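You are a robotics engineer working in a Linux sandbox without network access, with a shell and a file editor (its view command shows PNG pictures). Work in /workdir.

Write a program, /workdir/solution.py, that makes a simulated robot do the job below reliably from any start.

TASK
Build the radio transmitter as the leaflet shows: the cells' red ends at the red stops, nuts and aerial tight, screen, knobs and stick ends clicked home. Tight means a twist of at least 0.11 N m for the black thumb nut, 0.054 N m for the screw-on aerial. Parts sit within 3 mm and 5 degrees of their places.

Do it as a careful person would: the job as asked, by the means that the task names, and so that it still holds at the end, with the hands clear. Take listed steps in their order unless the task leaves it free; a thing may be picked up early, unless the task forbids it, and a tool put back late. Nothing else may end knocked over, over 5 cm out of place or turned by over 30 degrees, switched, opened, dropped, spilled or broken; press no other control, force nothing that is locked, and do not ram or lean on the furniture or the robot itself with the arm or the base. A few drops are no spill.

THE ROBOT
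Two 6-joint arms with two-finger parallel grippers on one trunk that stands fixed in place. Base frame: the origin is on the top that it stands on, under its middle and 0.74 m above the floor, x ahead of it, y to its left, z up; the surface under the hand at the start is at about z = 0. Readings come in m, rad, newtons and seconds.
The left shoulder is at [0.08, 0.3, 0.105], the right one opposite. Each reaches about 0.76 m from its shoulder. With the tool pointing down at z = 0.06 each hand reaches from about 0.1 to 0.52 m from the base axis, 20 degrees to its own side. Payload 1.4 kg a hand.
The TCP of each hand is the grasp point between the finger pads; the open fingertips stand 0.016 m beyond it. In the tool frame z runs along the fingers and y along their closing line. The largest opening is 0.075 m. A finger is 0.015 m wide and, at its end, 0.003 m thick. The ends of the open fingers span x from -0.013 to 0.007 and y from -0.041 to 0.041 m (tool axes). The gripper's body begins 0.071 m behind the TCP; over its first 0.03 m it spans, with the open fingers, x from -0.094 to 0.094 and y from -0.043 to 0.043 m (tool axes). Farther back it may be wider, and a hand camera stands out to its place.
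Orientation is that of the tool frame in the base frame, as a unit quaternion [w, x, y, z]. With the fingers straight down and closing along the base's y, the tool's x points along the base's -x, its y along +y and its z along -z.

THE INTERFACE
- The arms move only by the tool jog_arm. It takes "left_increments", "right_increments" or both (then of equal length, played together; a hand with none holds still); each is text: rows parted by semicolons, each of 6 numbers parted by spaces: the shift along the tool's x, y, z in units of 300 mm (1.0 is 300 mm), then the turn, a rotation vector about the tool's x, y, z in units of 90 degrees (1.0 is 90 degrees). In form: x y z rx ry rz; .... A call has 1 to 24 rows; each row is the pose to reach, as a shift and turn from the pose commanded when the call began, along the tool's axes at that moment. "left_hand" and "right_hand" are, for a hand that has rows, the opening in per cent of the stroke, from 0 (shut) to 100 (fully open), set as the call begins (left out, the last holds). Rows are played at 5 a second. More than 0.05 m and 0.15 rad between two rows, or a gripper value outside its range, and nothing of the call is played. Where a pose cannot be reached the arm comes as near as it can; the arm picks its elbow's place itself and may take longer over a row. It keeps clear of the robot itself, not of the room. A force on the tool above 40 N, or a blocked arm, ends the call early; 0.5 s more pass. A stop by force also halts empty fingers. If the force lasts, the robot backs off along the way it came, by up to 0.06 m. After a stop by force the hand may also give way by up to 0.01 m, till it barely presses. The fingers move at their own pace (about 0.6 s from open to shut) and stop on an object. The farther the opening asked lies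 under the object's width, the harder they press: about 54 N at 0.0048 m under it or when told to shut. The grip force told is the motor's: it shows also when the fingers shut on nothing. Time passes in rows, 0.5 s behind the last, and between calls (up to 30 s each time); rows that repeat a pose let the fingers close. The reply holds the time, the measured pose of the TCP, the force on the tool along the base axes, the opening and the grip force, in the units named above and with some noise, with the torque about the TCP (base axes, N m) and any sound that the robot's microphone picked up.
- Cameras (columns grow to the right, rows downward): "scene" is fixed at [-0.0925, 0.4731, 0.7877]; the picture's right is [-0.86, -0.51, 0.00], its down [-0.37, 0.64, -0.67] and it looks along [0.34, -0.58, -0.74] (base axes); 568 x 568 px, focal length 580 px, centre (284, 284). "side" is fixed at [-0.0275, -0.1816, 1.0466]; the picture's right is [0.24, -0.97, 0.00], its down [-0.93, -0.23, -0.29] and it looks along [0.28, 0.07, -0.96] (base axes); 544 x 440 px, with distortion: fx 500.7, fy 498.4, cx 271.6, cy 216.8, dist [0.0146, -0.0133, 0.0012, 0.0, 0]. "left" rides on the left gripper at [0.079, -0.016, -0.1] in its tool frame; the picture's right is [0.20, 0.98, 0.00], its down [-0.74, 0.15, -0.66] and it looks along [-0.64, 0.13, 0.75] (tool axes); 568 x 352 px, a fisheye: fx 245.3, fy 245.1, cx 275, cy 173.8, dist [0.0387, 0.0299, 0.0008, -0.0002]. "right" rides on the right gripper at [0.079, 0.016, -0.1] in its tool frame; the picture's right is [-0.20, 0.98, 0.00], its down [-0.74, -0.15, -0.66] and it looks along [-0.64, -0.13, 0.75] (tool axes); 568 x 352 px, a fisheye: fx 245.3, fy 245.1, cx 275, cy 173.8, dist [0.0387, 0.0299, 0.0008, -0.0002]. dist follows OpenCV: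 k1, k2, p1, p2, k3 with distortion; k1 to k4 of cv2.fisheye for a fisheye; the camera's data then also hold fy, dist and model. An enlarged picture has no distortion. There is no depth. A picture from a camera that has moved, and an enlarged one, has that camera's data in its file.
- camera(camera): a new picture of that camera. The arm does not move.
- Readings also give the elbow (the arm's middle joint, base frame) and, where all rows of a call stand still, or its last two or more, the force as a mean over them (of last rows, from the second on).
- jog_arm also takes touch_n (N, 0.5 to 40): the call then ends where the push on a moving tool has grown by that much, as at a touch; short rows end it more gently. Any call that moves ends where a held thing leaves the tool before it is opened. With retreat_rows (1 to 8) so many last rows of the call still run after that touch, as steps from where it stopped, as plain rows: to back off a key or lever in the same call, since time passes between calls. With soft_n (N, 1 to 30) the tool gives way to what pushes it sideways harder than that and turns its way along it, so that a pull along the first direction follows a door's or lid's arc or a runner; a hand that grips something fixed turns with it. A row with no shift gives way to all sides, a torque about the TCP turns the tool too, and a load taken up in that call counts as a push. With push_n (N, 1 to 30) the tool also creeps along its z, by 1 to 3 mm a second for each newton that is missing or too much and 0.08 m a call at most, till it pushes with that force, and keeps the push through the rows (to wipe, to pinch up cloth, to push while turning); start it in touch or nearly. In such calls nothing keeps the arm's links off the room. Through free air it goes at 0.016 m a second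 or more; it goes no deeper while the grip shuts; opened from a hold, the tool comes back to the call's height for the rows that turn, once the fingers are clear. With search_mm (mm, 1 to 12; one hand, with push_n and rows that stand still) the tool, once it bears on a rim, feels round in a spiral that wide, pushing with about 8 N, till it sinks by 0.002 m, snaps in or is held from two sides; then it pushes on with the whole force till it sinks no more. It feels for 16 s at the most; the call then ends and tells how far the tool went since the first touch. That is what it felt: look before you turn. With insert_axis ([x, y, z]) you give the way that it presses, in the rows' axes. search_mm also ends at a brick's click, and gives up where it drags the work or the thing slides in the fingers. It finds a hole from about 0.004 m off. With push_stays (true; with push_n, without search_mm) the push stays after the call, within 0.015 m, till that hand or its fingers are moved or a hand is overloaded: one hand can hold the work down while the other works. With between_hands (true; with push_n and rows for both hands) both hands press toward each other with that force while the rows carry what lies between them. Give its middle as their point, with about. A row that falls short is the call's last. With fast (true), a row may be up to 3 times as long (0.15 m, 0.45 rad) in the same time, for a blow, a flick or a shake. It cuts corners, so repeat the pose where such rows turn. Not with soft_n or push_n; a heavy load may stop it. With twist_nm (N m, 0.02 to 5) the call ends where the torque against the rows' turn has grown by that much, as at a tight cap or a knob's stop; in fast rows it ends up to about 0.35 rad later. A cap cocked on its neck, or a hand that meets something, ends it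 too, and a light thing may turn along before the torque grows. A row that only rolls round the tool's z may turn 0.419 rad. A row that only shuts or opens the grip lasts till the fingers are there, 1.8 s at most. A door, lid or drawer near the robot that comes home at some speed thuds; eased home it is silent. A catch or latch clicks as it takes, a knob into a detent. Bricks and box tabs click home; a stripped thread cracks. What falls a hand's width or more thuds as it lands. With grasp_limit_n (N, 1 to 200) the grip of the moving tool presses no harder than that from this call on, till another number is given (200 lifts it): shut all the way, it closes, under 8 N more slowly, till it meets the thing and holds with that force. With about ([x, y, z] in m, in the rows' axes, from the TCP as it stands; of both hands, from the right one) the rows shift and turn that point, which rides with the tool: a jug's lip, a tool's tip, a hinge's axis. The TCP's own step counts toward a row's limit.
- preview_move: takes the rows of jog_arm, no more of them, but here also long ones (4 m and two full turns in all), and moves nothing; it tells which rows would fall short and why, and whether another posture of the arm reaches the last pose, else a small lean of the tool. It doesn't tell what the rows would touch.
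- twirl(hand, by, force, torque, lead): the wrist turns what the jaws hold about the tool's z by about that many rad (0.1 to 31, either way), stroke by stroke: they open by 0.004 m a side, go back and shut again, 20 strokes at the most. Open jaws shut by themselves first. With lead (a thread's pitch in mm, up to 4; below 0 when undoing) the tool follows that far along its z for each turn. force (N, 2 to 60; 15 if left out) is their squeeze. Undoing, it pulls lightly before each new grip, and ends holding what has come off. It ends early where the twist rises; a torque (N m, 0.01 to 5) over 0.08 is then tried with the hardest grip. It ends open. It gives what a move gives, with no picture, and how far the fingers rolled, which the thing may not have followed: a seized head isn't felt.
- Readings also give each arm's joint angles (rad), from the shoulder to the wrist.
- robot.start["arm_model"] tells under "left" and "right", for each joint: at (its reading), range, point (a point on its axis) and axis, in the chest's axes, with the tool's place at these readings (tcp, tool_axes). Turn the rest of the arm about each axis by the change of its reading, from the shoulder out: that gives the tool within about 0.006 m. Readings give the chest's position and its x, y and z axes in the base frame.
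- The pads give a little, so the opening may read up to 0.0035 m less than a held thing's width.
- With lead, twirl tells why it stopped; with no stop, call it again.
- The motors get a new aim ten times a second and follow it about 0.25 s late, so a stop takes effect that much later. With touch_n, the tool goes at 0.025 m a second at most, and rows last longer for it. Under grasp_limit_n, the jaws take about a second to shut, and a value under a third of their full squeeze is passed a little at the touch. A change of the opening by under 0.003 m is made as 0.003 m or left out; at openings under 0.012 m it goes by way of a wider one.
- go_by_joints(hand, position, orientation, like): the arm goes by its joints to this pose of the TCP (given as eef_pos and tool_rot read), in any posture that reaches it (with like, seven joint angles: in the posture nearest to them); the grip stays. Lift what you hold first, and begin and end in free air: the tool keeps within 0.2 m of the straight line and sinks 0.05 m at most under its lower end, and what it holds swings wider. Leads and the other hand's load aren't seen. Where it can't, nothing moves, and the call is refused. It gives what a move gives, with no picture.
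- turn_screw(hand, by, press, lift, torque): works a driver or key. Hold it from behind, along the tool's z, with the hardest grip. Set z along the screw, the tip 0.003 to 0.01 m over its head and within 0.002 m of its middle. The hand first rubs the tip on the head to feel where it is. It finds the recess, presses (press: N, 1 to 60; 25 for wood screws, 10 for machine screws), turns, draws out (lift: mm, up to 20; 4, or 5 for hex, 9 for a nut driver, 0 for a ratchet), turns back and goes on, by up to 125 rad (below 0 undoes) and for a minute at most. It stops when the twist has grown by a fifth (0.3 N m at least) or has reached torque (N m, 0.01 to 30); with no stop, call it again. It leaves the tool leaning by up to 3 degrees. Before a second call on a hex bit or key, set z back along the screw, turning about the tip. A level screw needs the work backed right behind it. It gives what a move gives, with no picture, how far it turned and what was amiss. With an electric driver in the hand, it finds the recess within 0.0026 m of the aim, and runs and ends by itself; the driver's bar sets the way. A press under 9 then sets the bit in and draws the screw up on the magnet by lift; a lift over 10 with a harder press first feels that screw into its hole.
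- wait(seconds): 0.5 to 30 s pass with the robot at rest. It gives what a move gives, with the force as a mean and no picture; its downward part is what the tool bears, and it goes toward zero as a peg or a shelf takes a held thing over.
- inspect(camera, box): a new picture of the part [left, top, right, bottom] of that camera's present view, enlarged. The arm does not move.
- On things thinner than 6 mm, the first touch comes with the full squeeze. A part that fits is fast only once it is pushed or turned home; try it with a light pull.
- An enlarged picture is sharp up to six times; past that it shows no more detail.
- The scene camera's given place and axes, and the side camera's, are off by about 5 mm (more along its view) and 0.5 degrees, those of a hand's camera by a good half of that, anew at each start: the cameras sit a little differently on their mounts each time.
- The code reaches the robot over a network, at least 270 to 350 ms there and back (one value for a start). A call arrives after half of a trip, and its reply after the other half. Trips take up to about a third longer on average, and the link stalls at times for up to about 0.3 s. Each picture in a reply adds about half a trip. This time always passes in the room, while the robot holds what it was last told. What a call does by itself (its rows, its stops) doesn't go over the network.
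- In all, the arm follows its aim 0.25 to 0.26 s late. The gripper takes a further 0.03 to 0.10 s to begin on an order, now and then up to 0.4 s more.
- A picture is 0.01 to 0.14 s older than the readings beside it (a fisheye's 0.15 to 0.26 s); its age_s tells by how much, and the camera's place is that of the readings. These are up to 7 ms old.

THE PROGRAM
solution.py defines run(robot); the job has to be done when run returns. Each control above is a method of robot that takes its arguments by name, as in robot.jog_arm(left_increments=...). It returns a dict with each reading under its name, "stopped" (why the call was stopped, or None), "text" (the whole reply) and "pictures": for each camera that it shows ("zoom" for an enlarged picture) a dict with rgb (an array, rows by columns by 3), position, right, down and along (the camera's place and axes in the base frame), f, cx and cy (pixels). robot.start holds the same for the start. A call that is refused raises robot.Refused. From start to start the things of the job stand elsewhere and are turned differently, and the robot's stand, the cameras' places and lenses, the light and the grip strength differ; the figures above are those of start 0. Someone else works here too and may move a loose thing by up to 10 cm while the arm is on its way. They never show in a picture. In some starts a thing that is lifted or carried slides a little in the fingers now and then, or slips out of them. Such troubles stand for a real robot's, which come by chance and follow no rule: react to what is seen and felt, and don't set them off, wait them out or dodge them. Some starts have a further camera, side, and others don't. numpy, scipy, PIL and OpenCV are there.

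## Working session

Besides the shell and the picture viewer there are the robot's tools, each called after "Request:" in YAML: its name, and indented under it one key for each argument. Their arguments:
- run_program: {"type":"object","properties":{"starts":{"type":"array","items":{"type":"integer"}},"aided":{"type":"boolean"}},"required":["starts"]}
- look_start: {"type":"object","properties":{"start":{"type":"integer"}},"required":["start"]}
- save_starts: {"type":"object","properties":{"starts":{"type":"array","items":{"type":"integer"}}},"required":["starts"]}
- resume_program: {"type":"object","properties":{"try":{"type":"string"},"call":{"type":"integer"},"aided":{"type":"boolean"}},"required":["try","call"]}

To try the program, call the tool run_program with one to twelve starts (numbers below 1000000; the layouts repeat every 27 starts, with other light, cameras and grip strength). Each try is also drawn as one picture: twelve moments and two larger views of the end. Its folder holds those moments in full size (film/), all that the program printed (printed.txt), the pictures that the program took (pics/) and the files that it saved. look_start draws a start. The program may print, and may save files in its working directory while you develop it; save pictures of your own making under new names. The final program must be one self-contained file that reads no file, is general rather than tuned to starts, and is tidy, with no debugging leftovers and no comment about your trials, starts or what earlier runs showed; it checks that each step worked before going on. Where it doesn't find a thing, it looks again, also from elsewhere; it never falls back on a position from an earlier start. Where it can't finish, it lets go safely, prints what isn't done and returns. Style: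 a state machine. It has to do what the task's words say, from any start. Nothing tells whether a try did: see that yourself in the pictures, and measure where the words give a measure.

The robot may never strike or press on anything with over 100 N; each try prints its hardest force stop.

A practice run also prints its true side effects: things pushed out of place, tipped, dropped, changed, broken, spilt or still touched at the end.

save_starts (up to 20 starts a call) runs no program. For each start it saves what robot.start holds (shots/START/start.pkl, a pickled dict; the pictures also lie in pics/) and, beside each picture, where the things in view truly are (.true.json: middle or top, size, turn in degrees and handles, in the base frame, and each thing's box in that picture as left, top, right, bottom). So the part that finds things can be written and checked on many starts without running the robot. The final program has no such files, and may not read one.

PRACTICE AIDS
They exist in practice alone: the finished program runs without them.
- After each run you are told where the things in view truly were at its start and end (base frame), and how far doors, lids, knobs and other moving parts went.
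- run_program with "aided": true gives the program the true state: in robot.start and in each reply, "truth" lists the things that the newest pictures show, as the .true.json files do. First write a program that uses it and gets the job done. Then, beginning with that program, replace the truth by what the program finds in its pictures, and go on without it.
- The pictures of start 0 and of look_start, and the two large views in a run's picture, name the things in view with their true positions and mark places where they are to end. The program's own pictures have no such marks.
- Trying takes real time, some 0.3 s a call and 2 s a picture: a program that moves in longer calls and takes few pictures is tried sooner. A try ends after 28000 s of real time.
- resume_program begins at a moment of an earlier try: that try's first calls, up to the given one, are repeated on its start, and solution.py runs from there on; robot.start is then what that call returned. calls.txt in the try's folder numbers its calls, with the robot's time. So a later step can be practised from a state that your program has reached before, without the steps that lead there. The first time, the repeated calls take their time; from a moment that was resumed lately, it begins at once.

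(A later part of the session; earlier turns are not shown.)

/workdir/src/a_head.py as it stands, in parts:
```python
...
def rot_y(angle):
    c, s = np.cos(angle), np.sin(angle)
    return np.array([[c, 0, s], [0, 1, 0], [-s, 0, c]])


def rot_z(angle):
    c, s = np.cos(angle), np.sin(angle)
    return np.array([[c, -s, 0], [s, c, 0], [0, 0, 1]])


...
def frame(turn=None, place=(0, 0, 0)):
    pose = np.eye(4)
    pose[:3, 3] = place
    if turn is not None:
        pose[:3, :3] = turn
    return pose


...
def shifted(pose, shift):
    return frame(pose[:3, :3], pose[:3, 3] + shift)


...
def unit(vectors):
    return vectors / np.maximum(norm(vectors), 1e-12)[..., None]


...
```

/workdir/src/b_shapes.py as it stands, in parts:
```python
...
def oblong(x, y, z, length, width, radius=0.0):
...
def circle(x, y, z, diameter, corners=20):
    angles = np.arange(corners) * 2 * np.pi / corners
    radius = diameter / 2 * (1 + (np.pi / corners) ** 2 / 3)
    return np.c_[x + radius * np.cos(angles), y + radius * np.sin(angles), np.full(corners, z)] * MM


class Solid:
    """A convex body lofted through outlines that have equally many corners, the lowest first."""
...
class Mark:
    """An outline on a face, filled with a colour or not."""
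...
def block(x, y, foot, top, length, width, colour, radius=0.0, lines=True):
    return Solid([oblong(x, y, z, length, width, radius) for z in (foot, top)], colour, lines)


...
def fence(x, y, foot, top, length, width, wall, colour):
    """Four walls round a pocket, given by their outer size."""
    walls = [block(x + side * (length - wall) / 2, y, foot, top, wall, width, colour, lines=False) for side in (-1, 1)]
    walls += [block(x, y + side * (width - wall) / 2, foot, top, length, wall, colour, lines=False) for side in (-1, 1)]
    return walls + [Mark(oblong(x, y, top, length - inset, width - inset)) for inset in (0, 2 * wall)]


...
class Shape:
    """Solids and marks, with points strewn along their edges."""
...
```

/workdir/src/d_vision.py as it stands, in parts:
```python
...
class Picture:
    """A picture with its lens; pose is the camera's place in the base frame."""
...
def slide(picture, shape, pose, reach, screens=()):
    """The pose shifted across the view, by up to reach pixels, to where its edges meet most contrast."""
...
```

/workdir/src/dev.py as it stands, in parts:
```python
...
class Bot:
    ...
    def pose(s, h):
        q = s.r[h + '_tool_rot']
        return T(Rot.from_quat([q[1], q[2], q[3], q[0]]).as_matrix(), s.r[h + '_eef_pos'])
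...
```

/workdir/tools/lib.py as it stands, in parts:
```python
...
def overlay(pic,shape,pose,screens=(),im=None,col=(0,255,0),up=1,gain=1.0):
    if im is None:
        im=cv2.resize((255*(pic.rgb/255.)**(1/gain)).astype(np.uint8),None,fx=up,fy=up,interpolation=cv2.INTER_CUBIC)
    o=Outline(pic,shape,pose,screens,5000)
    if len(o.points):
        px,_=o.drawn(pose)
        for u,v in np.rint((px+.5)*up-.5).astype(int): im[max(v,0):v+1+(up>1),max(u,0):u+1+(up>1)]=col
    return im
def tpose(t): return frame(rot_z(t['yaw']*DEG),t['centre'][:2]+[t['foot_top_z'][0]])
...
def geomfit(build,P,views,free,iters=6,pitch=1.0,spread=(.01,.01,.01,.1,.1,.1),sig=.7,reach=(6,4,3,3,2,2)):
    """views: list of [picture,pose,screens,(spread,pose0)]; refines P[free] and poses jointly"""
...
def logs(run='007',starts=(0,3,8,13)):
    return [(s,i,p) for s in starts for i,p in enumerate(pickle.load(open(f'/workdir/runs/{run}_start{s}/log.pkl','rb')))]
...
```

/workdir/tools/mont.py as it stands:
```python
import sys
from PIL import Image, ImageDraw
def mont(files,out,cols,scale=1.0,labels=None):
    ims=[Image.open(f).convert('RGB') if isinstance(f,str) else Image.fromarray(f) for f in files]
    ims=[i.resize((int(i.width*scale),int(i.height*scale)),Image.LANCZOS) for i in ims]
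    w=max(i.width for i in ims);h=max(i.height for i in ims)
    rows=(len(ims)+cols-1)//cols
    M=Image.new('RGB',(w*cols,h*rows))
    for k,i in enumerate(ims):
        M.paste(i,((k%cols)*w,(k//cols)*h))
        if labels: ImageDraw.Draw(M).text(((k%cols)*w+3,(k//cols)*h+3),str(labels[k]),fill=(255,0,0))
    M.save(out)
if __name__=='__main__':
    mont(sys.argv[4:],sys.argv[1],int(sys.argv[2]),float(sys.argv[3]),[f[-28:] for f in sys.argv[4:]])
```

View /workdir/view/a.png

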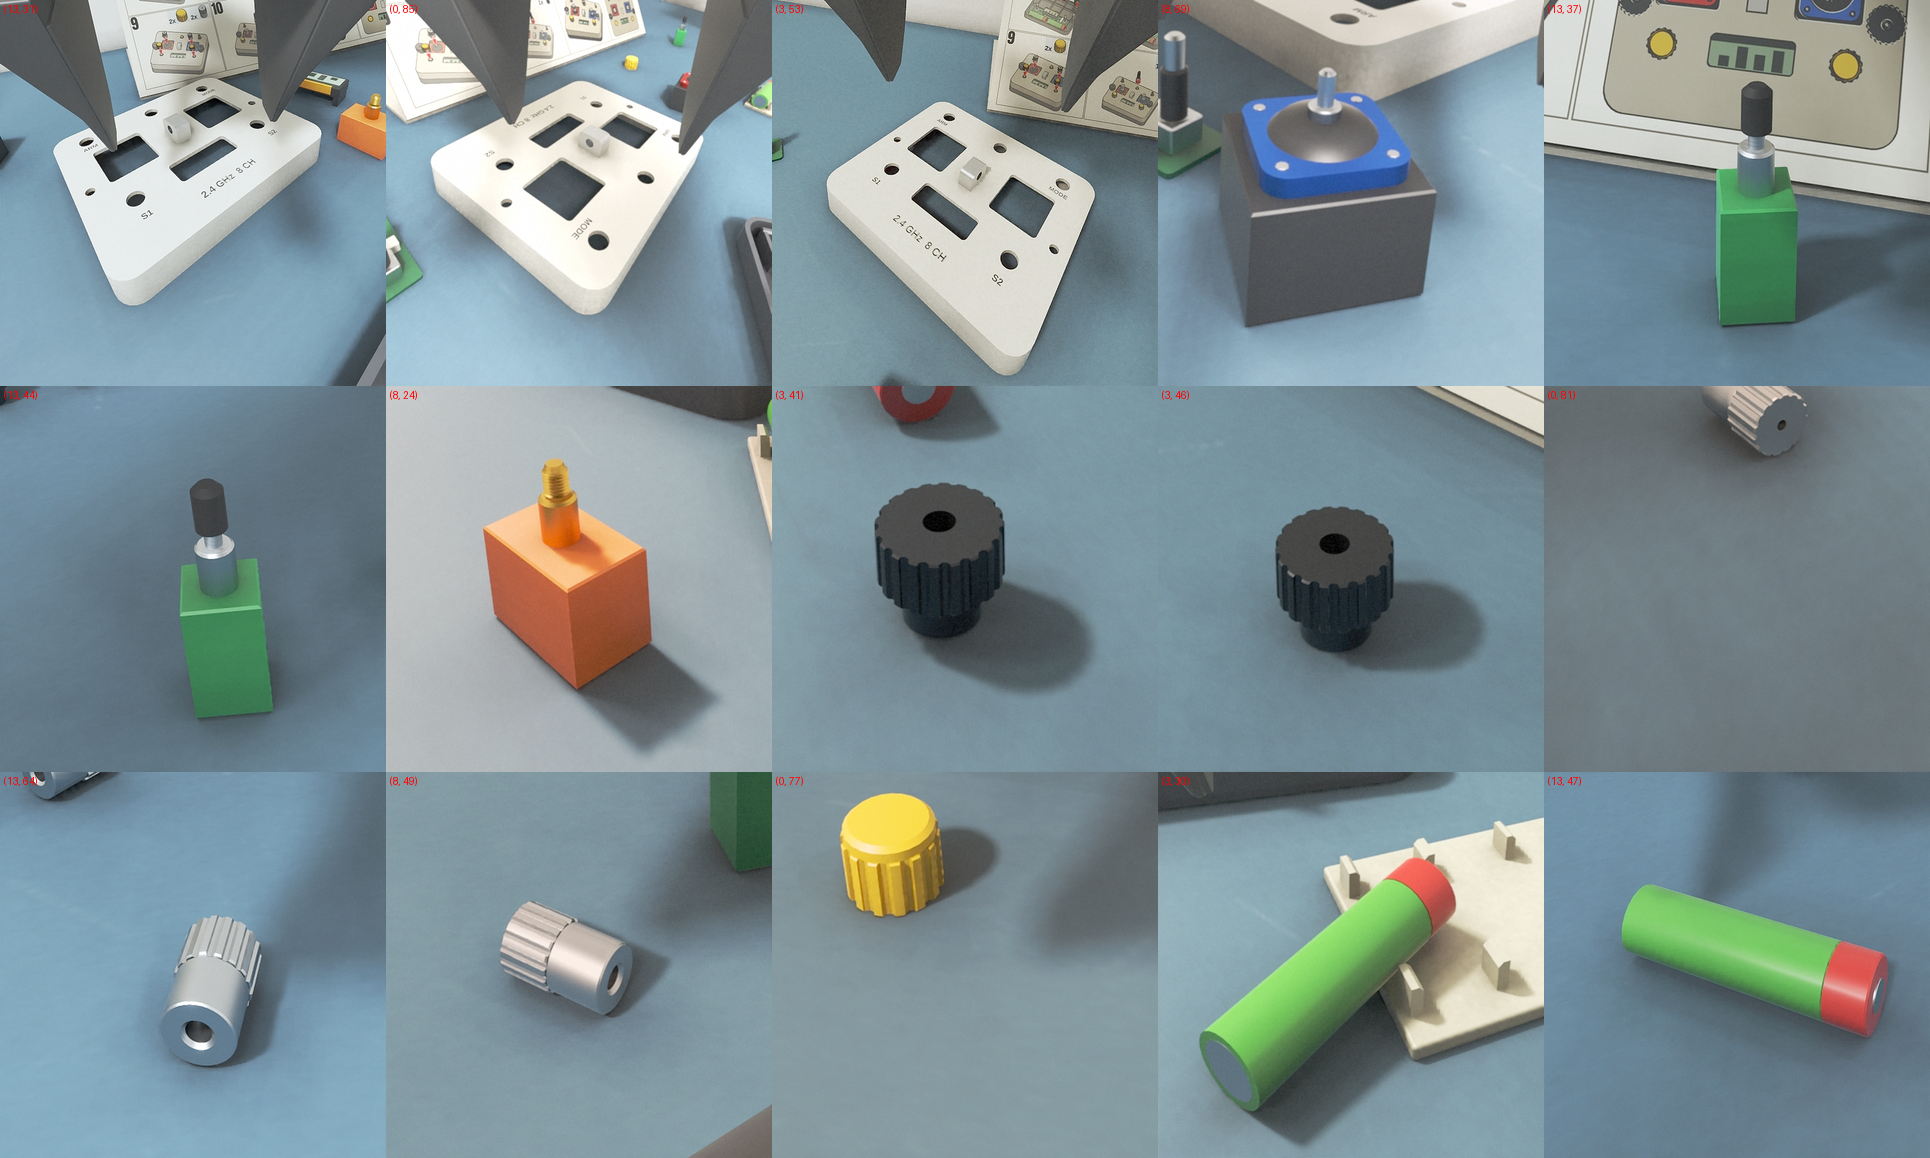

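```bash
cd /workdir; export OMP_NUM_THREADS=1 OPENBLAS_NUM_THREADS=1; cat > tools/partfit.py <<'E'
from lib import *
def G(P): return type('g',(),P)
def board(P):
    g=G(P);L=[block(0,0,0,g.t,134,26,'green',g.r)]
    for s in(-1,1):
        x=s*g.px
        L+=[block(x,g.py,g.t,g.pz,g.pw,g.pw,'silver'),rod(x,g.py,'dark',(g.pz,g.sd),(g.sz,g.sd)),rod(x,g.py,'silver',(g.sz,g.d),(g.cz,g.d),(38,g.cd))]
    L+=[block(g.wx,g.wy,g.t,g.wz,g.wl,g.ww,'white')]+fence(g.kx,g.ky,g.t,g.kz,g.kl,g.kw,g.kt,'dark')
    L+=[Mark(circle(x,g.hy,g.t,g.hd)) for x in(g.h1,g.h2)]
    return L
def screen(P):
    g=G(P);L=[block(0,g.y,g.z,g.top,56,g.w,'dark')]+[block(s*g.lx,g.y,0,g.z,g.lt,g.lw,'dark') for s in(-1,1)]
    L+=[block(0,g.sy,g.sz,g.st,g.sl,g.sw,'orange'),Mark(oblong(0,g.dy,g.top,g.dl,g.dw),'pale')]
    L+=[Mark(oblong(x,g.b0+h/2,g.top,g.bw,h),'dark') for x,h in((g.x1,g.h1),(g.x2,g.h2),(g.x3,g.h3),(g.x4,g.h4))]
    return L
def face(P):
    g=G(P);L=[block(0,0,0,g.top,170,140,'white',g.r),block(0,g.ly,g.top,g.lz,g.lx,g.lw,'silver')]
    for s in(-1,1):
        L+=[Mark(oblong(s*g.gx,g.gy,g.top,g.gs,g.gs,g.gr)),Mark(circle(s*g.tx,g.ty,g.top,g.td)),Mark(circle(s*g.sx,g.sy,g.top,g.sd)),Mark(circle(s*g.px,g.py,g.top,g.pd))]
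    return L+[Mark(circle(0,g.ay,g.top,g.ad)),Mark(oblong(0,g.wy,g.top,g.wl,g.ww,g.wr))]
def gimbal(P):
    g=G(P);L=[block(0,0,0,g.z,42,42,'dark'),block(0,0,g.z,g.pz,g.pw,g.pw,'blue',g.pr),rod(0,0,'dark',(g.pz,g.dd),(g.pz+3,g.dd*.7),(g.pz+4,8),lines=False),Mark(circle(0,0,g.pz,g.dd))]
    L+=[rod(0,0,'silver',(g.pz+3,g.cd),(g.cz,g.cd)),rod(0,0,'silver',(g.cz,g.d),(g.tz,g.d),(g.top,g.td))]
    return L+[Mark(circle(i*g.o,j*g.o,g.oz,g.od,8)) for i in(-1,1) for j in(-1,1)]
def toggle(P):
    g=G(P);return [block(0,0,0,g.z,16,16,'green'),rod(0,0,'silver',(g.z,g.d),(g.cz,g.d)),rod(0,0,'silver',(g.cz,g.nd),(g.kz,g.nd)),rod(0,0,'dark',(g.kz,g.kd),(g.tz,g.kd),(g.top,g.td))]
def module(P):
    g=G(P);return [block(0,0,0,g.z,34,22,'orange'),rod(0,0,'gold',(g.z,g.d),(g.cz,g.d)),rod(0,0,'gold',(g.cz,g.kd),(g.tz,g.kd),(g.top,g.td))]
def nut(P):
    g=G(P);return [rod(0,0,'dark',(0,g.d),(g.z,g.d)),rod(0,0,'dark',(g.z,g.D),(18,g.D)),Mark(circle(0,0,18,g.h))]
def knob(P):
    g=G(P);return [rod(0,0,'yellow',(0,g.D),(g.z,g.D)),rod(0,0,'yellow',(g.z,g.d),(g.cz,g.d),(g.top,g.td))]
def stick(P):
    g=G(P);return [rod(0,0,'silver',(0,g.d),(g.z,g.d)),rod(0,0,'silver',(g.z,g.D),(g.top,g.D)),Mark(circle(0,0,0,g.h)),Mark(circle(0,0,g.top,g.th))]
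def cell(P):
    g=G(P);return [rod(0,0,'lime',(-g.L/2,g.d),(g.z,g.d)),rod(0,0,'red',(g.z,g.D),(g.L/2,g.D)),Mark(circle(0,0,g.L/2,g.h)),Mark(circle(0,0,-g.L/2,g.th))]
M={'board':(board,dict(t=2,r=2,px=54,py=0,pz=10,pw=12,sd=8,sz=26,d=6,cz=36.5,cd=4,wx=43,wy=0,wz=8,wl=7,ww=22,kx=0,ky=0,kz=9,kl=32,kw=12,kt=2,hy=0,hd=5.4,h1=-40,h2=34)),
'screen':(screen,dict(y=-1,z=10,top=20,w=22,lx=26,lt=4,lw=21,sy=10.8,sz=14,st=20,sl=40,sw=2.4,dy=-2,dl=51,dw=15,b0=-7,bw=6.5,x1=-17,x2=-6,x3=5,x4=17,h1=6,h2=11,h3=8,h4=12)),
'face':(face,dict(top=21,r=14,ly=12,lz=38,lx=12,lw=18,gx=42,gy=14,gs=38,gr=2,tx=60,ty=52,td=12,sx=74.5,sy=-3,sd=6.5,px=54,py=-28,pd=12,ay=52,ad=12,wy=-28,wl=50,ww=19,wr=2)),
'gimbal':(gimbal,dict(z=30,pz=35,pw=36,pr=6,dd=26,cd=7.5,cz=41,d=4,tz=49,top=50,td=2.4,o=13.5,oz=35.4,od=3)),
'toggle':(toggle,dict(z=28,d=8,cz=38,nd=3,kz=42,kd=6,tz=51,top=52,td=3.5)),
'module':(module,dict(z=27,d=8.5,cz=37,kd=6,tz=43,top=45,td=4)),
'nut':(nut,dict(d=13,z=8,D=21.6,h=5.5)),
'knob':(knob,dict(D=17.6,z=12,d=16.6,cz=14,top=15,td=15)),
'stick':(stick,dict(d=12,z=10.5,D=13.6,top=21,h=5,th=1.6)),
'cell':(cell,dict(L=65,d=18,z=22,D=18.2,h=7,th=13))}
def starts(n,t):
    if n=='cell': return [frame(rot_z(t['yaw']*DEG+k)@rot_y(np.pi/2),t['centre']) for k in(0,np.pi)]
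    if n=='stick': return [frame(rot_z(k)@rot_y(np.pi/2),t['centre'])@frame(None,(0,0,-.0105)) for k in np.arange(24)*15*DEG]
    return [tpose(t)@frame(rot_z(k)) for k in((0,np.pi) if n in('board','screen','face') else (0,))]
def locate(n,S,A):
    out=[]
    for s,i,p in A:
        if not(isinstance(p['tag'],dict) and n in p['tag']['name'] and (n!='stick' or 'end' in p['tag']['name'])): continue
        pic=Picture(p);C=[]
        for k,m in enumerate(starts(n,p['tag'])):
            d=unit(m[:3,3]-pic.pose[:3,3])
            for dz in (-.012,0,.012):
              for dy in ((-3,0,3) if n in('board','face') else (0,)):
                mm,sc=slide(pic,S,shifted(m@frame(rot_z(dy*DEG)),d*dz),int(pic.focal[0]*.16));C.append((sc,k,mm))
        C.sort(key=lambda c:-c[0]);best=max(((Fit(pic,S,c[2],(.01,.01,.01,.06,.06,.08),(),(12,8,5,3,2)),c[1]) for c in C[:3]),key=lambda f:f[0].score)
        del pic.contrast
        out.append((s,i,pic,best[0],best[1],p))
    return out
if __name__=='__main__':
    import os
    A=logs();store=pickle.load(open('/workdir/view/P.pkl','rb')) if os.path.exists('/workdir/view/P.pkl') else {}
    ims=[]
    for n in sys.argv[2:]:
        build,P=M[n];P={**P,**store.get(n,{})};S=Shape(build(P),.7)
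        F=locate(n,S,A);print(n,[(round(f[3].score,2),f[4]) for f in F] if n!='stick' else [round(f[3].score,2) for f in F])
        F.sort(key=lambda f:-f[3].score);V=[[f[2],f[3].pose,()] for f in F[:max(6,len(F)*3//4)]]
        if sys.argv[1]=='fit':
            P=geomfit(build,P,V,list(P),iters=8,pitch=.7,spread=(.01,.01,.01,.03,.03,.05),reach=(8,8,6,5,4,3,2,2));store[n]=P;S=Shape(build(P),.3)
            pickle.dump(store,open('/workdir/view/P.pkl','wb'))
        for v in (V[0],V[len(V)//2],V[-1]): ims.append(overlay(v[0],S,v[1],gain=1.4,col=(255,0,255))[::-1,::-1])
    mont(ims,'/workdir/view/a.png',3)
E
cd tools; time python partfit.py show board screen face
```

```text
board [(0.75, 0), (0.75, 0), (0.69, 0), (0.73, 0), (0.77, 0), (0.72, 0), (0.69, 0), (0.75, 0), (0.65, 0), (0.75, 0), (0.66, 0), (0.7, 0)]
screen [(0.29, 0), (0.52, 0), (0.55, 0), (0.6, 0), (0.51, 0), (0.64, 0), (0.6, 0), (0.65, 0), (0.45, 0), (0.52, 0), (0.57, 0), (0.61, 0), (0.6, 0), (0.61, 0)]
face [(0.76, 0), (0.71, 0), (0.76, 0), (0.76, 0), (0.82, 0), (0.85, 0), (0.63, 0), (0.67, 0), (0.71, 0), (0.75, 0), (0.75, 0), (0.82, 0)]
real	0m15.025s
user	0m13.937s
sys	0m1.062s
```

View /workdir/view/a.png

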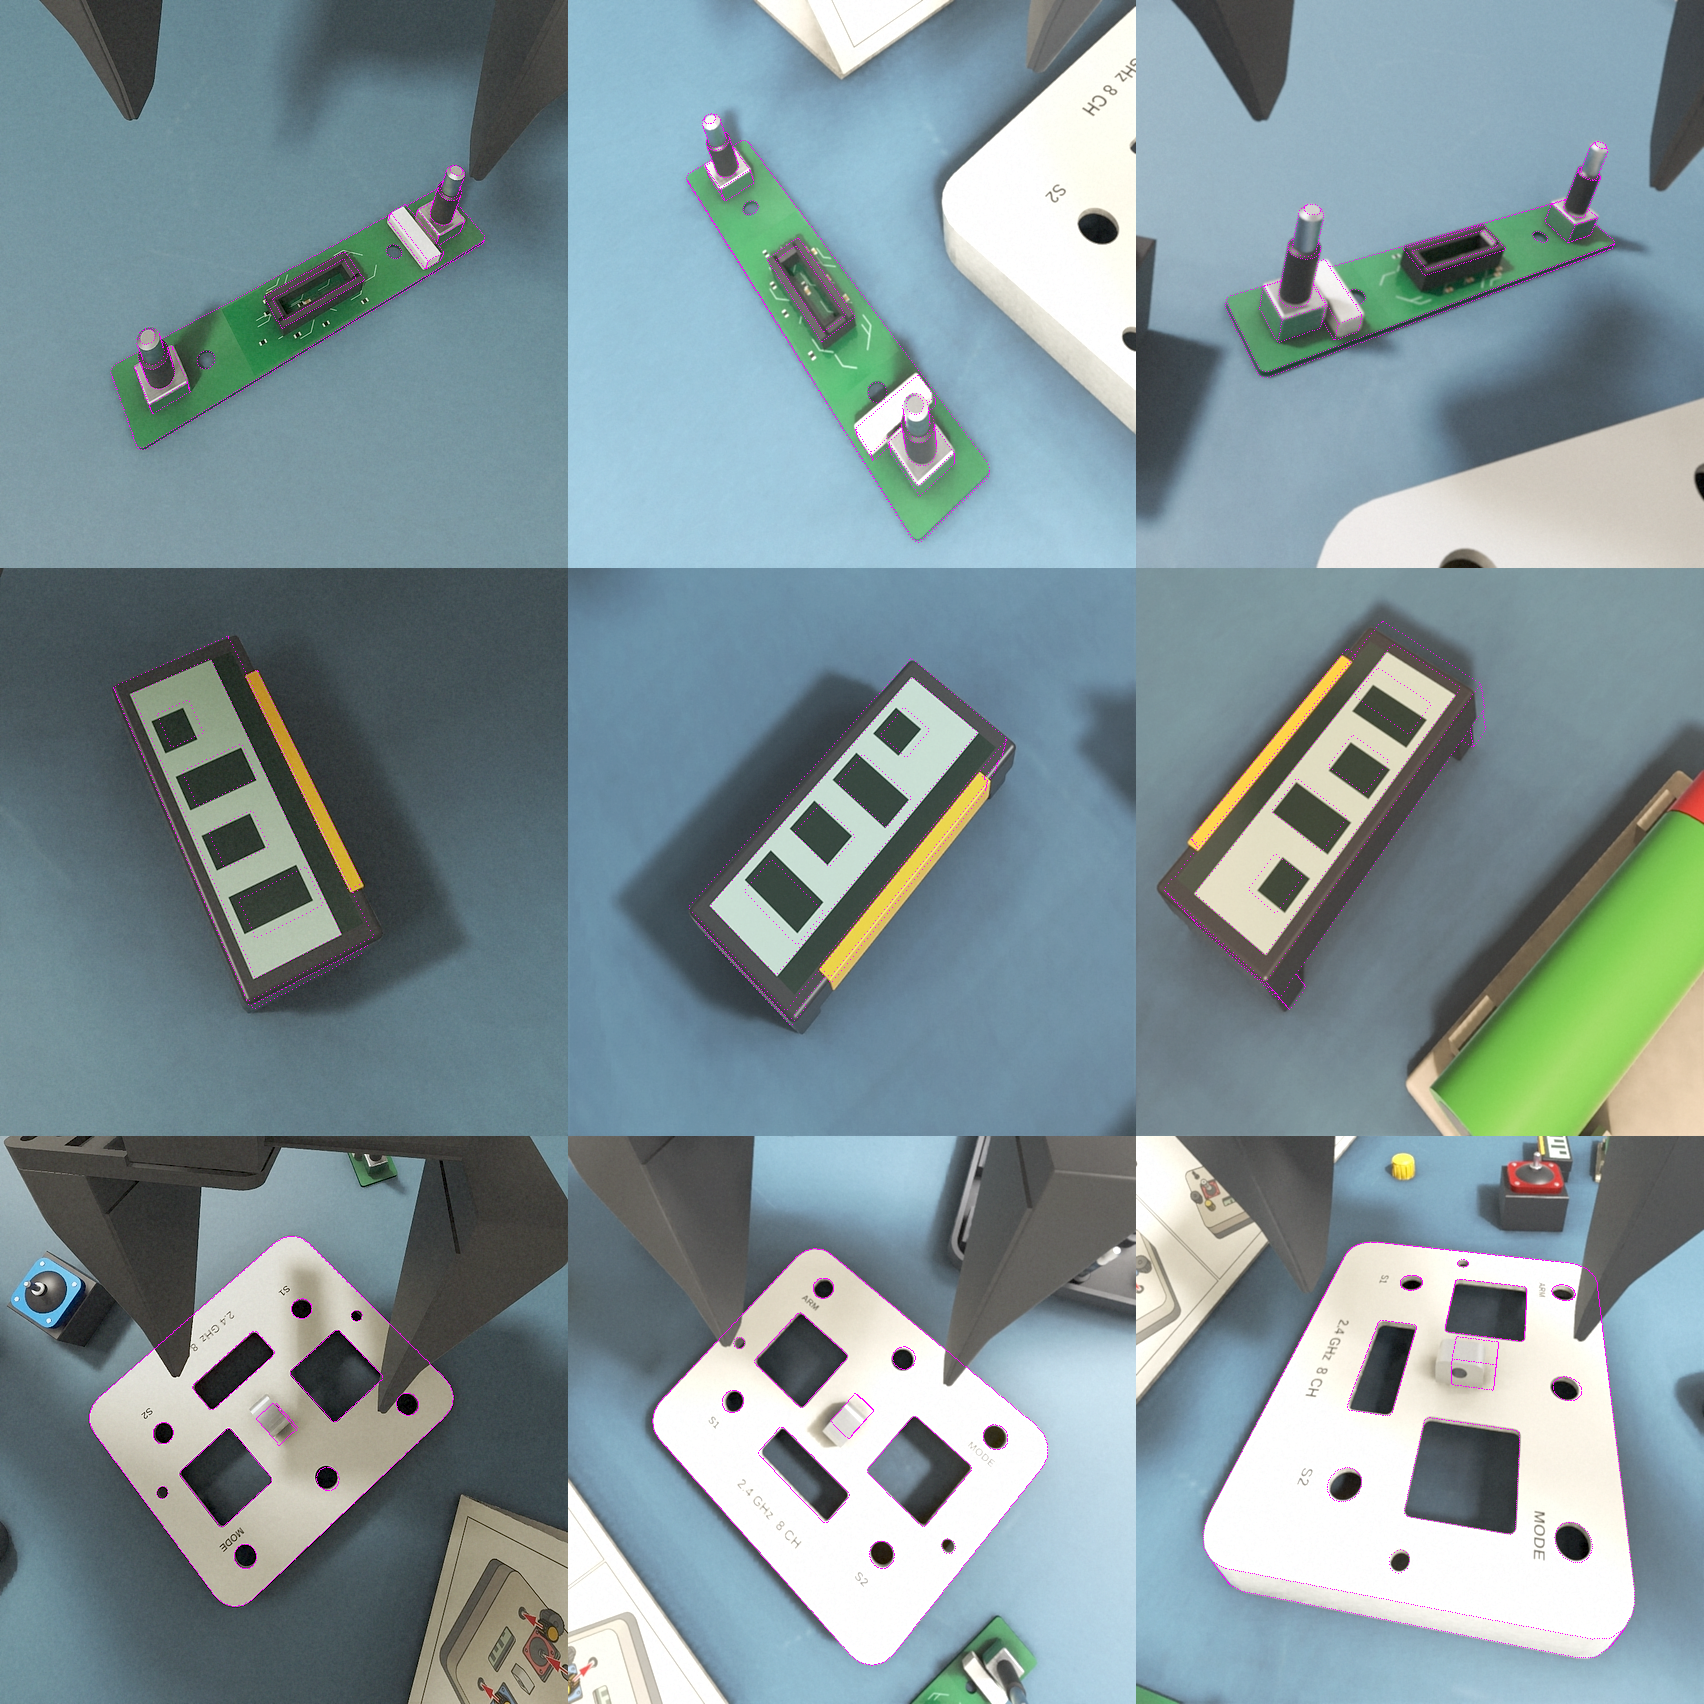

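```bash
cd /workdir/tools; export OMP_NUM_THREADS=1 OPENBLAS_NUM_THREADS=1; sed -i 's/bw=6.5,x1=-17,x2=-6,x3=5,x4=17,h1=6,h2=11,h3=8,h4=12/bw=6,x1=-16,x2=-5.5,x3=5,x4=15.5,h1=5.3,h2=10.4,h3=7,h4=11.3/; s/top=21,r=14,ly=12,lz=38,lx=12,lw=18/top=22,r=14,ly=6,lz=38,lx=12,lw=18/; s/wl=50,ww=19,wr=2/wl=48,ww=18,wr=2/' partfit.py; python partfit.py fit board screen face >/dev/null; python partfit.py fit board screen face | grep -v '\[(' ; cp ../view/a.png ../view/b.png; python partfit.py show gimbal toggle module
```

```text
t=0.04(0.05) r=2.24(0.22) px=53.93(0.04) py=-0.02(0.04) pz=8.64(0.09) pw=12.61(0.05) sd=8.10(0.05) sz=24.30(0.11) d=5.77(0.09) cz=33.59(0.38) cd=2.13(0.20) wx=41.85(0.05) wy=-0.10(0.06) wz=5.66(0.10) wl=7.01(0.08) ww=21.90(0.12) kx=0.08(0.07) ky=-0.03(0.04) kz=8.06(0.07) kl=31.07(0.12) kw=12.13(0.08) kt=1.97(0.05) hy=0.00(0.09) hd=5.55(0.13) h1=-39.97(0.13) h2=33.95(0.13) score 0.83 9
y=-0.81(0.95) z=10.26(0.17) top=20.99(0.19) w=21.85(0.04) lx=25.55(0.05) lt=4.81(0.10) lw=19.97(0.17) sy=11.39(0.95) sz=20.89(0.19) st=20.89(0.19) sl=40.78(0.10) sw=2.55(0.02) dy=-1.80(0.95) dl=50.97(0.07) dw=15.52(0.03) b0=-7.96(0.95) bw=6.09(0.03) x1=-16.25(0.05) x2=-5.64(0.04) x3=5.09(0.04) x4=15.80(0.04) h1=5.84(0.07) h2=12.03(0.07) h3=8.68(0.06) h4=12.03(0.07) score 0.864 10
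top=22.81(0.14) r=13.95(0.12) ly=5.88(0.09) lz=37.57(0.22) lx=12.15(0.14) lw=19.62(0.17) gx=41.89(0.04) gy=13.87(0.05) gs=38.25(0.06) gr=2.87(0.26) tx=59.86(0.10) ty=51.78(0.10) td=11.05(0.13) sx=74.38(0.12) sy=-3.04(0.13) sd=5.89(0.17) px=53.90(0.08) py=-28.00(0.08) pd=11.21(0.10) ay=50.79(0.12) ad=11.49(0.16) wy=-28.00(0.06) wl=49.39(0.18) ww=18.30(0.11) wr=3.02(0.38) score 0.878 9
gimbal [(0.63, 0), (0.65, 0), (0.58, 0), (0.66, 0), (0.59, 0), (0.61, 0), (0.21, 0), (0.54, 0), (0.56, 0), (0.64, 0), (0.63, 0), (0.71, 0), (0.64, 0), (0.58, 0), (0.6, 0), (0.64, 0), (0.58, 0), (0.73, 0), (0.65, 0), (0.69, 0), (0.75, 0), (0.64, 0), (0.64, 0), (0.63, 0)]
toggle [(0.72, 0), (0.71, 0), (0.75, 0), (0.59, 0), (0.67, 0), (0.75, 0), (0.72, 0), (0.69, 0), (0.72, 0), (0.69, 0), (0.72, 0), (0.75, 0), (0.74, 0), (0.72, 0), (0.77, 0), (0.74, 0), (0.72, 0), (0.74, 0), (0.73, 0), (0.72, 0)]
module [(0.58, 0), (0.8, 0), (0.77, 0), (0.62, 0), (0.77, 0), (0.84, 0), (0.66, 0), (0.78, 0), (0.79, 0), (0.76, 0), (0.7, 0), (0.81, 0), (0.71, 0), (0.73, 0), (0.83, 0)]
```

View /workdir/view/a.png

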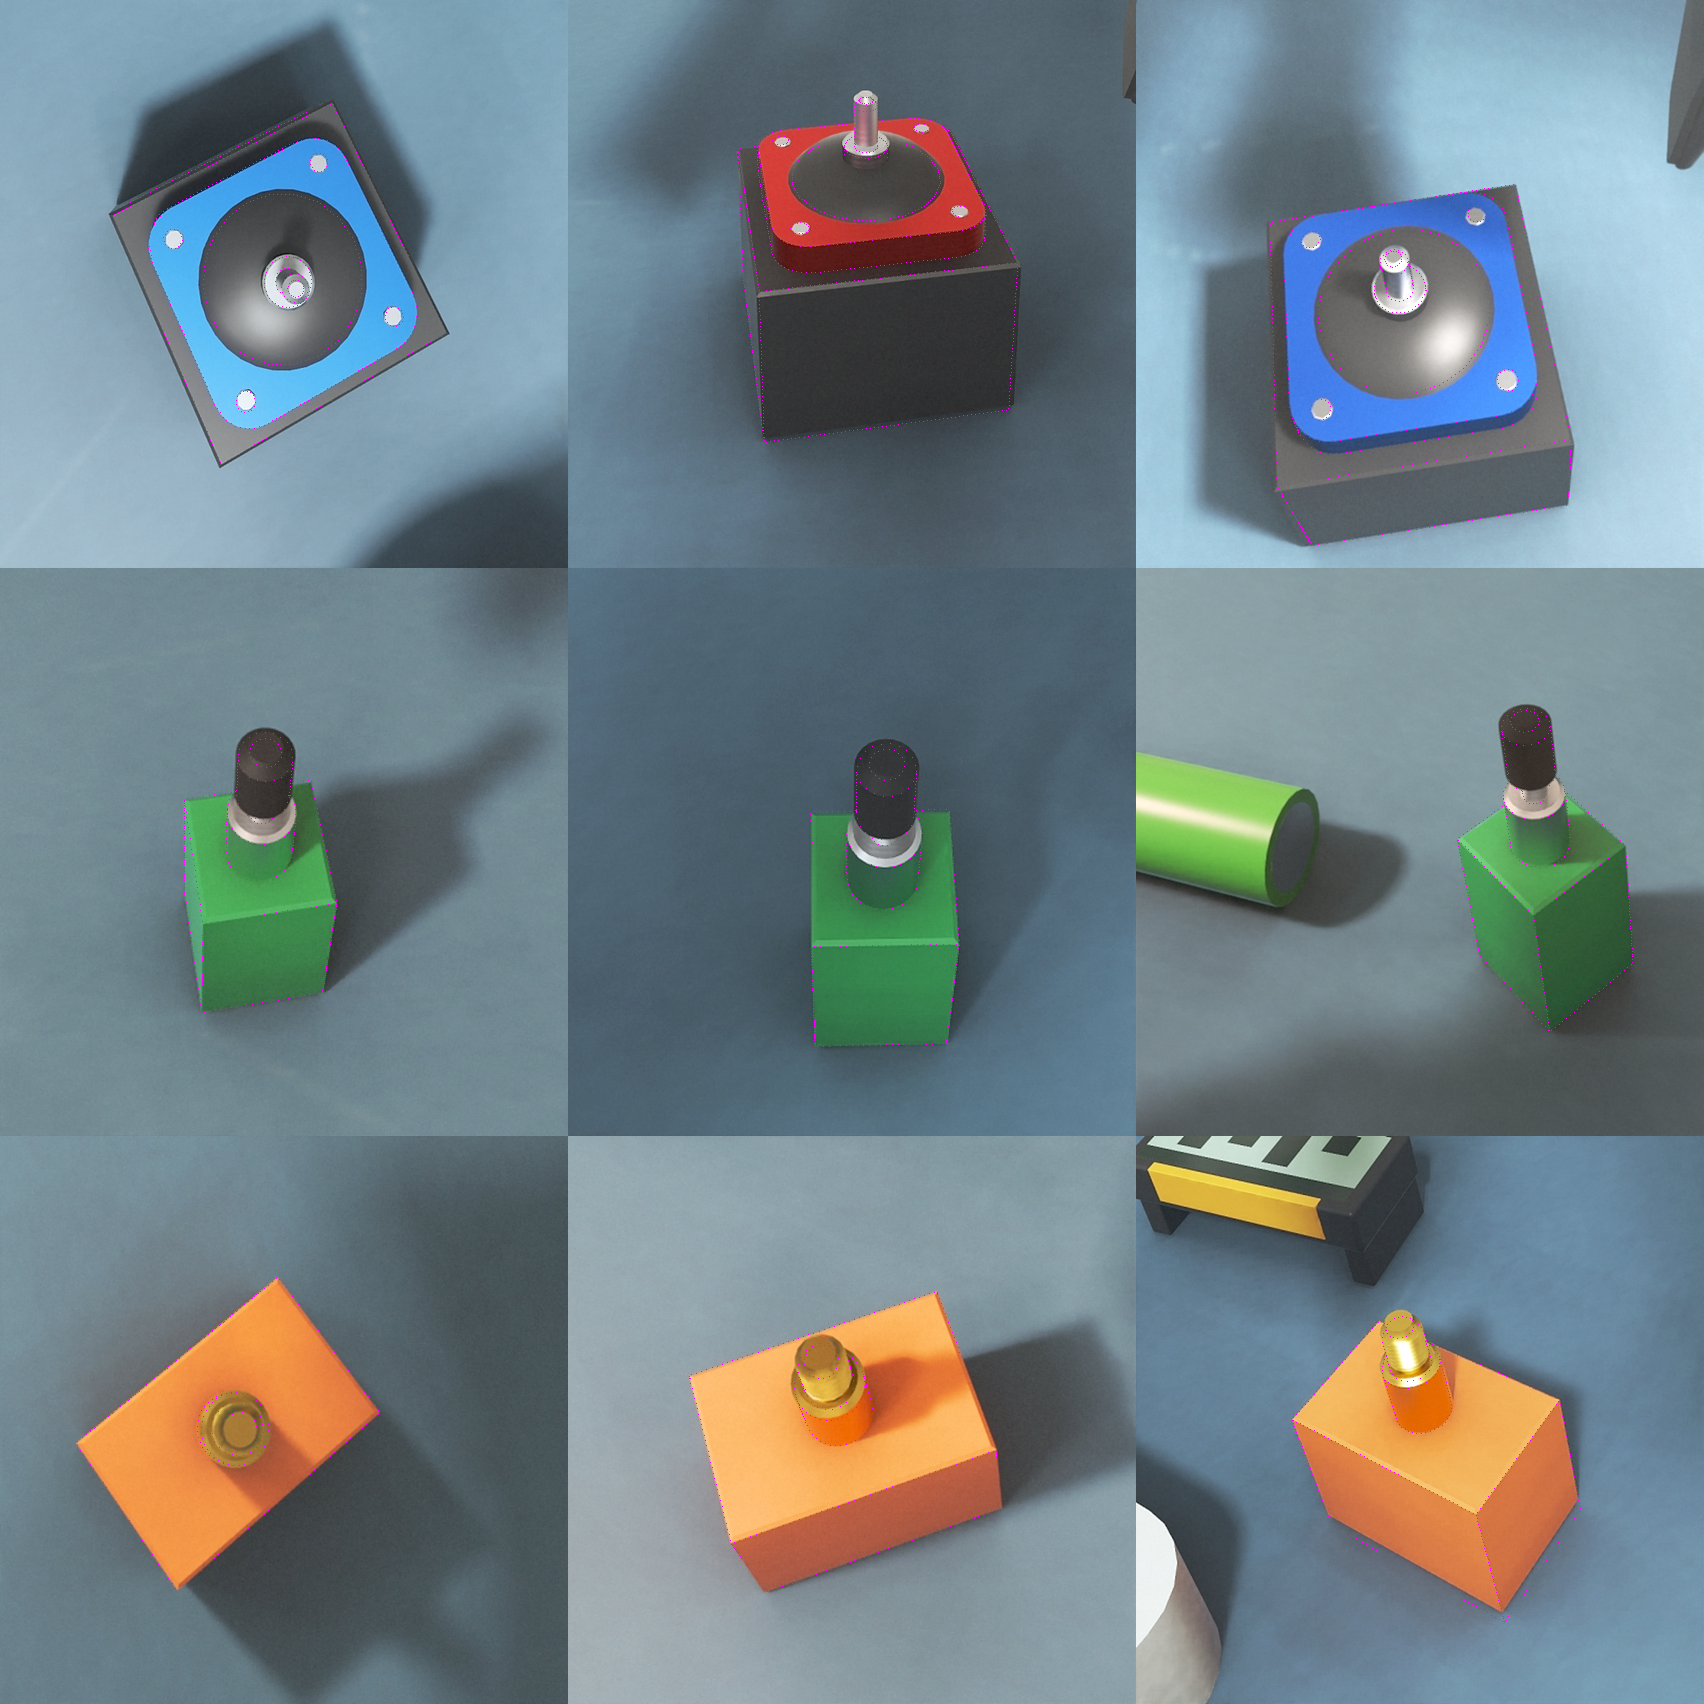

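```bash
cd /workdir/tools; export OMP_NUM_THREADS=1 OPENBLAS_NUM_THREADS=1; python - <<'E'
s=open('partfit.py').read()
s=s.replace("def board(P)","def case(z,l,w,c,col): return Solid([oblong(0,0,0,l,w),oblong(0,0,z-c,l,w),oblong(0,0,z,l-2*c,w-2*c)],col)\ndef board(P)")
s=s.replace("block(0,0,0,g.z,42,42,'dark')","case(g.z,42,42,.6,'dark')").replace("block(0,0,0,g.z,16,16,'green')","case(g.z,16,16,.6,'green')").replace("block(0,0,0,g.z,34,22,'orange')","case(g.z,34,22,.6,'orange')")
s=s.replace("P=geomfit(build,P,V,list(P),iters=8,pitch=.7,spread=(.01,.01,.01,.03,.03,.05),reach=(8,8,6,5,4,3,2,2))","P.update(FIX.get(n,{}));P=geomfit(build,P,V,[k for k in P if k not in FIX.get(n,{})],iters=7,pitch=.7,spread=(.01,.01,.01,.03,.03,.05),reach=(5,4,3,3,2,2,2) if n not in store else (2,))")
s=s.replace("def starts(n,t)","FIX={'board':dict(t=2,py=0,wy=0,ky=0,hy=0,kx=0),'screen':dict(y=0,top=20,st=20,sz=12)}\ndef starts(n,t)")
s=s.replace("for v in (V[0],V[len(V)//2],V[-1])","for v in (V[0],V[-1])").replace("'/workdir/view/a.png',3","'/workdir/view/a.png',4,.85")
open('partfit.py','w').write(s)
import pickle
P=pickle.load(open('../view/P.pkl','rb'))
for k in('pz','sz','wz','kz'):P['board'][k]+=1.5
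P['board'].update(cz=36.5,cd=4)
for k in('sy','dy','b0'):P['screen'][k]+=.81
P['screen']['z']-=.6
pickle.dump(P,open('../view/P.pkl','wb'))
E
python partfit.py fit board screen gimbal toggle module | grep -v '\[('; python partfit.py fit nut knob stick cell  | grep -v '\[('
```

```text
r=2.24(0.26) px=53.94(0.05) pz=10.28(0.12) pw=12.72(0.05) sd=8.08(0.06) sz=25.94(0.15) d=5.83(0.08) cz=36.31(0.34) cd=3.80(0.13) wx=41.92(0.05) wz=7.15(0.18) wl=7.20(0.08) ww=22.11(0.13) kz=9.89(0.11) kl=31.16(0.12) kw=12.19(0.08) kt=1.97(0.05) hd=5.58(0.13) h1=-39.96(0.13) h2=33.95(0.13) score 0.767 9
z=9.57(0.11) w=21.71(0.04) lx=25.54(0.06) lt=4.90(0.11) lw=19.80(0.16) sy=12.14(0.02) sl=40.58(0.13) sw=2.56(0.03) dy=-1.02(0.02) dl=50.86(0.07) dw=15.53(0.03) b0=-7.15(0.03) bw=6.05(0.03) x1=-16.20(0.05) x2=-5.62(0.04) x3=5.09(0.04) x4=15.77(0.04) h1=5.78(0.07) h2=11.97(0.07) h3=8.62(0.06) h4=11.97(0.07) score 0.848 10
z=28.36(0.07) pz=33.32(0.07) pw=35.06(0.02) pr=5.98(0.07) dd=26.72(0.03) cd=8.01(0.05) cz=39.91(0.10) d=3.95(0.06) tz=48.56(0.23) top=49.92(0.15) td=2.19(0.08) o=12.98(0.02) oz=33.62(0.08) od=2.91(0.04) score 0.811 18
z=27.24(0.12) d=7.98(0.03) cz=36.58(0.16) nd=3.45(0.09) kz=41.20(0.18) kd=6.53(0.03) tz=49.81(0.19) top=51.25(0.19) td=3.76(0.06) score 0.827 15
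z=25.26(0.12) d=8.91(0.03) cz=35.42(0.16) kd=5.94(0.07) tz=41.76(0.44) top=44.37(0.19) td=3.99(0.06) score 0.844 11
d=13.84(0.18) z=8.07(0.07) D=22.07(0.12) h=5.76(0.06) score 0.657 17
D=17.77(0.31) z=11.43(0.23) d=16.61(0.29) cz=13.73(0.26) top=14.80(0.28) td=14.60(0.26) score 0.741 7
stick [0.76, 0.51, 0.71, 0.65, 0.59, 0.65, 0.61, 0.7, 0.8, 0.74, 0.71, 0.72, 0.65, 0.61, 0.69, 0.77, 0.58, 0.56, 0.8]
d=11.98(0.16) z=10.53(0.14) D=13.59(0.18) top=21.01(0.27) h=4.96(0.33) th=1.35(0.22) score 0.722 14
L=64.75(0.66) d=18.13(0.19) z=22.12(0.23) D=18.06(0.19) h=7.25(0.22) th=14.10(0.25) score 0.869 20
```

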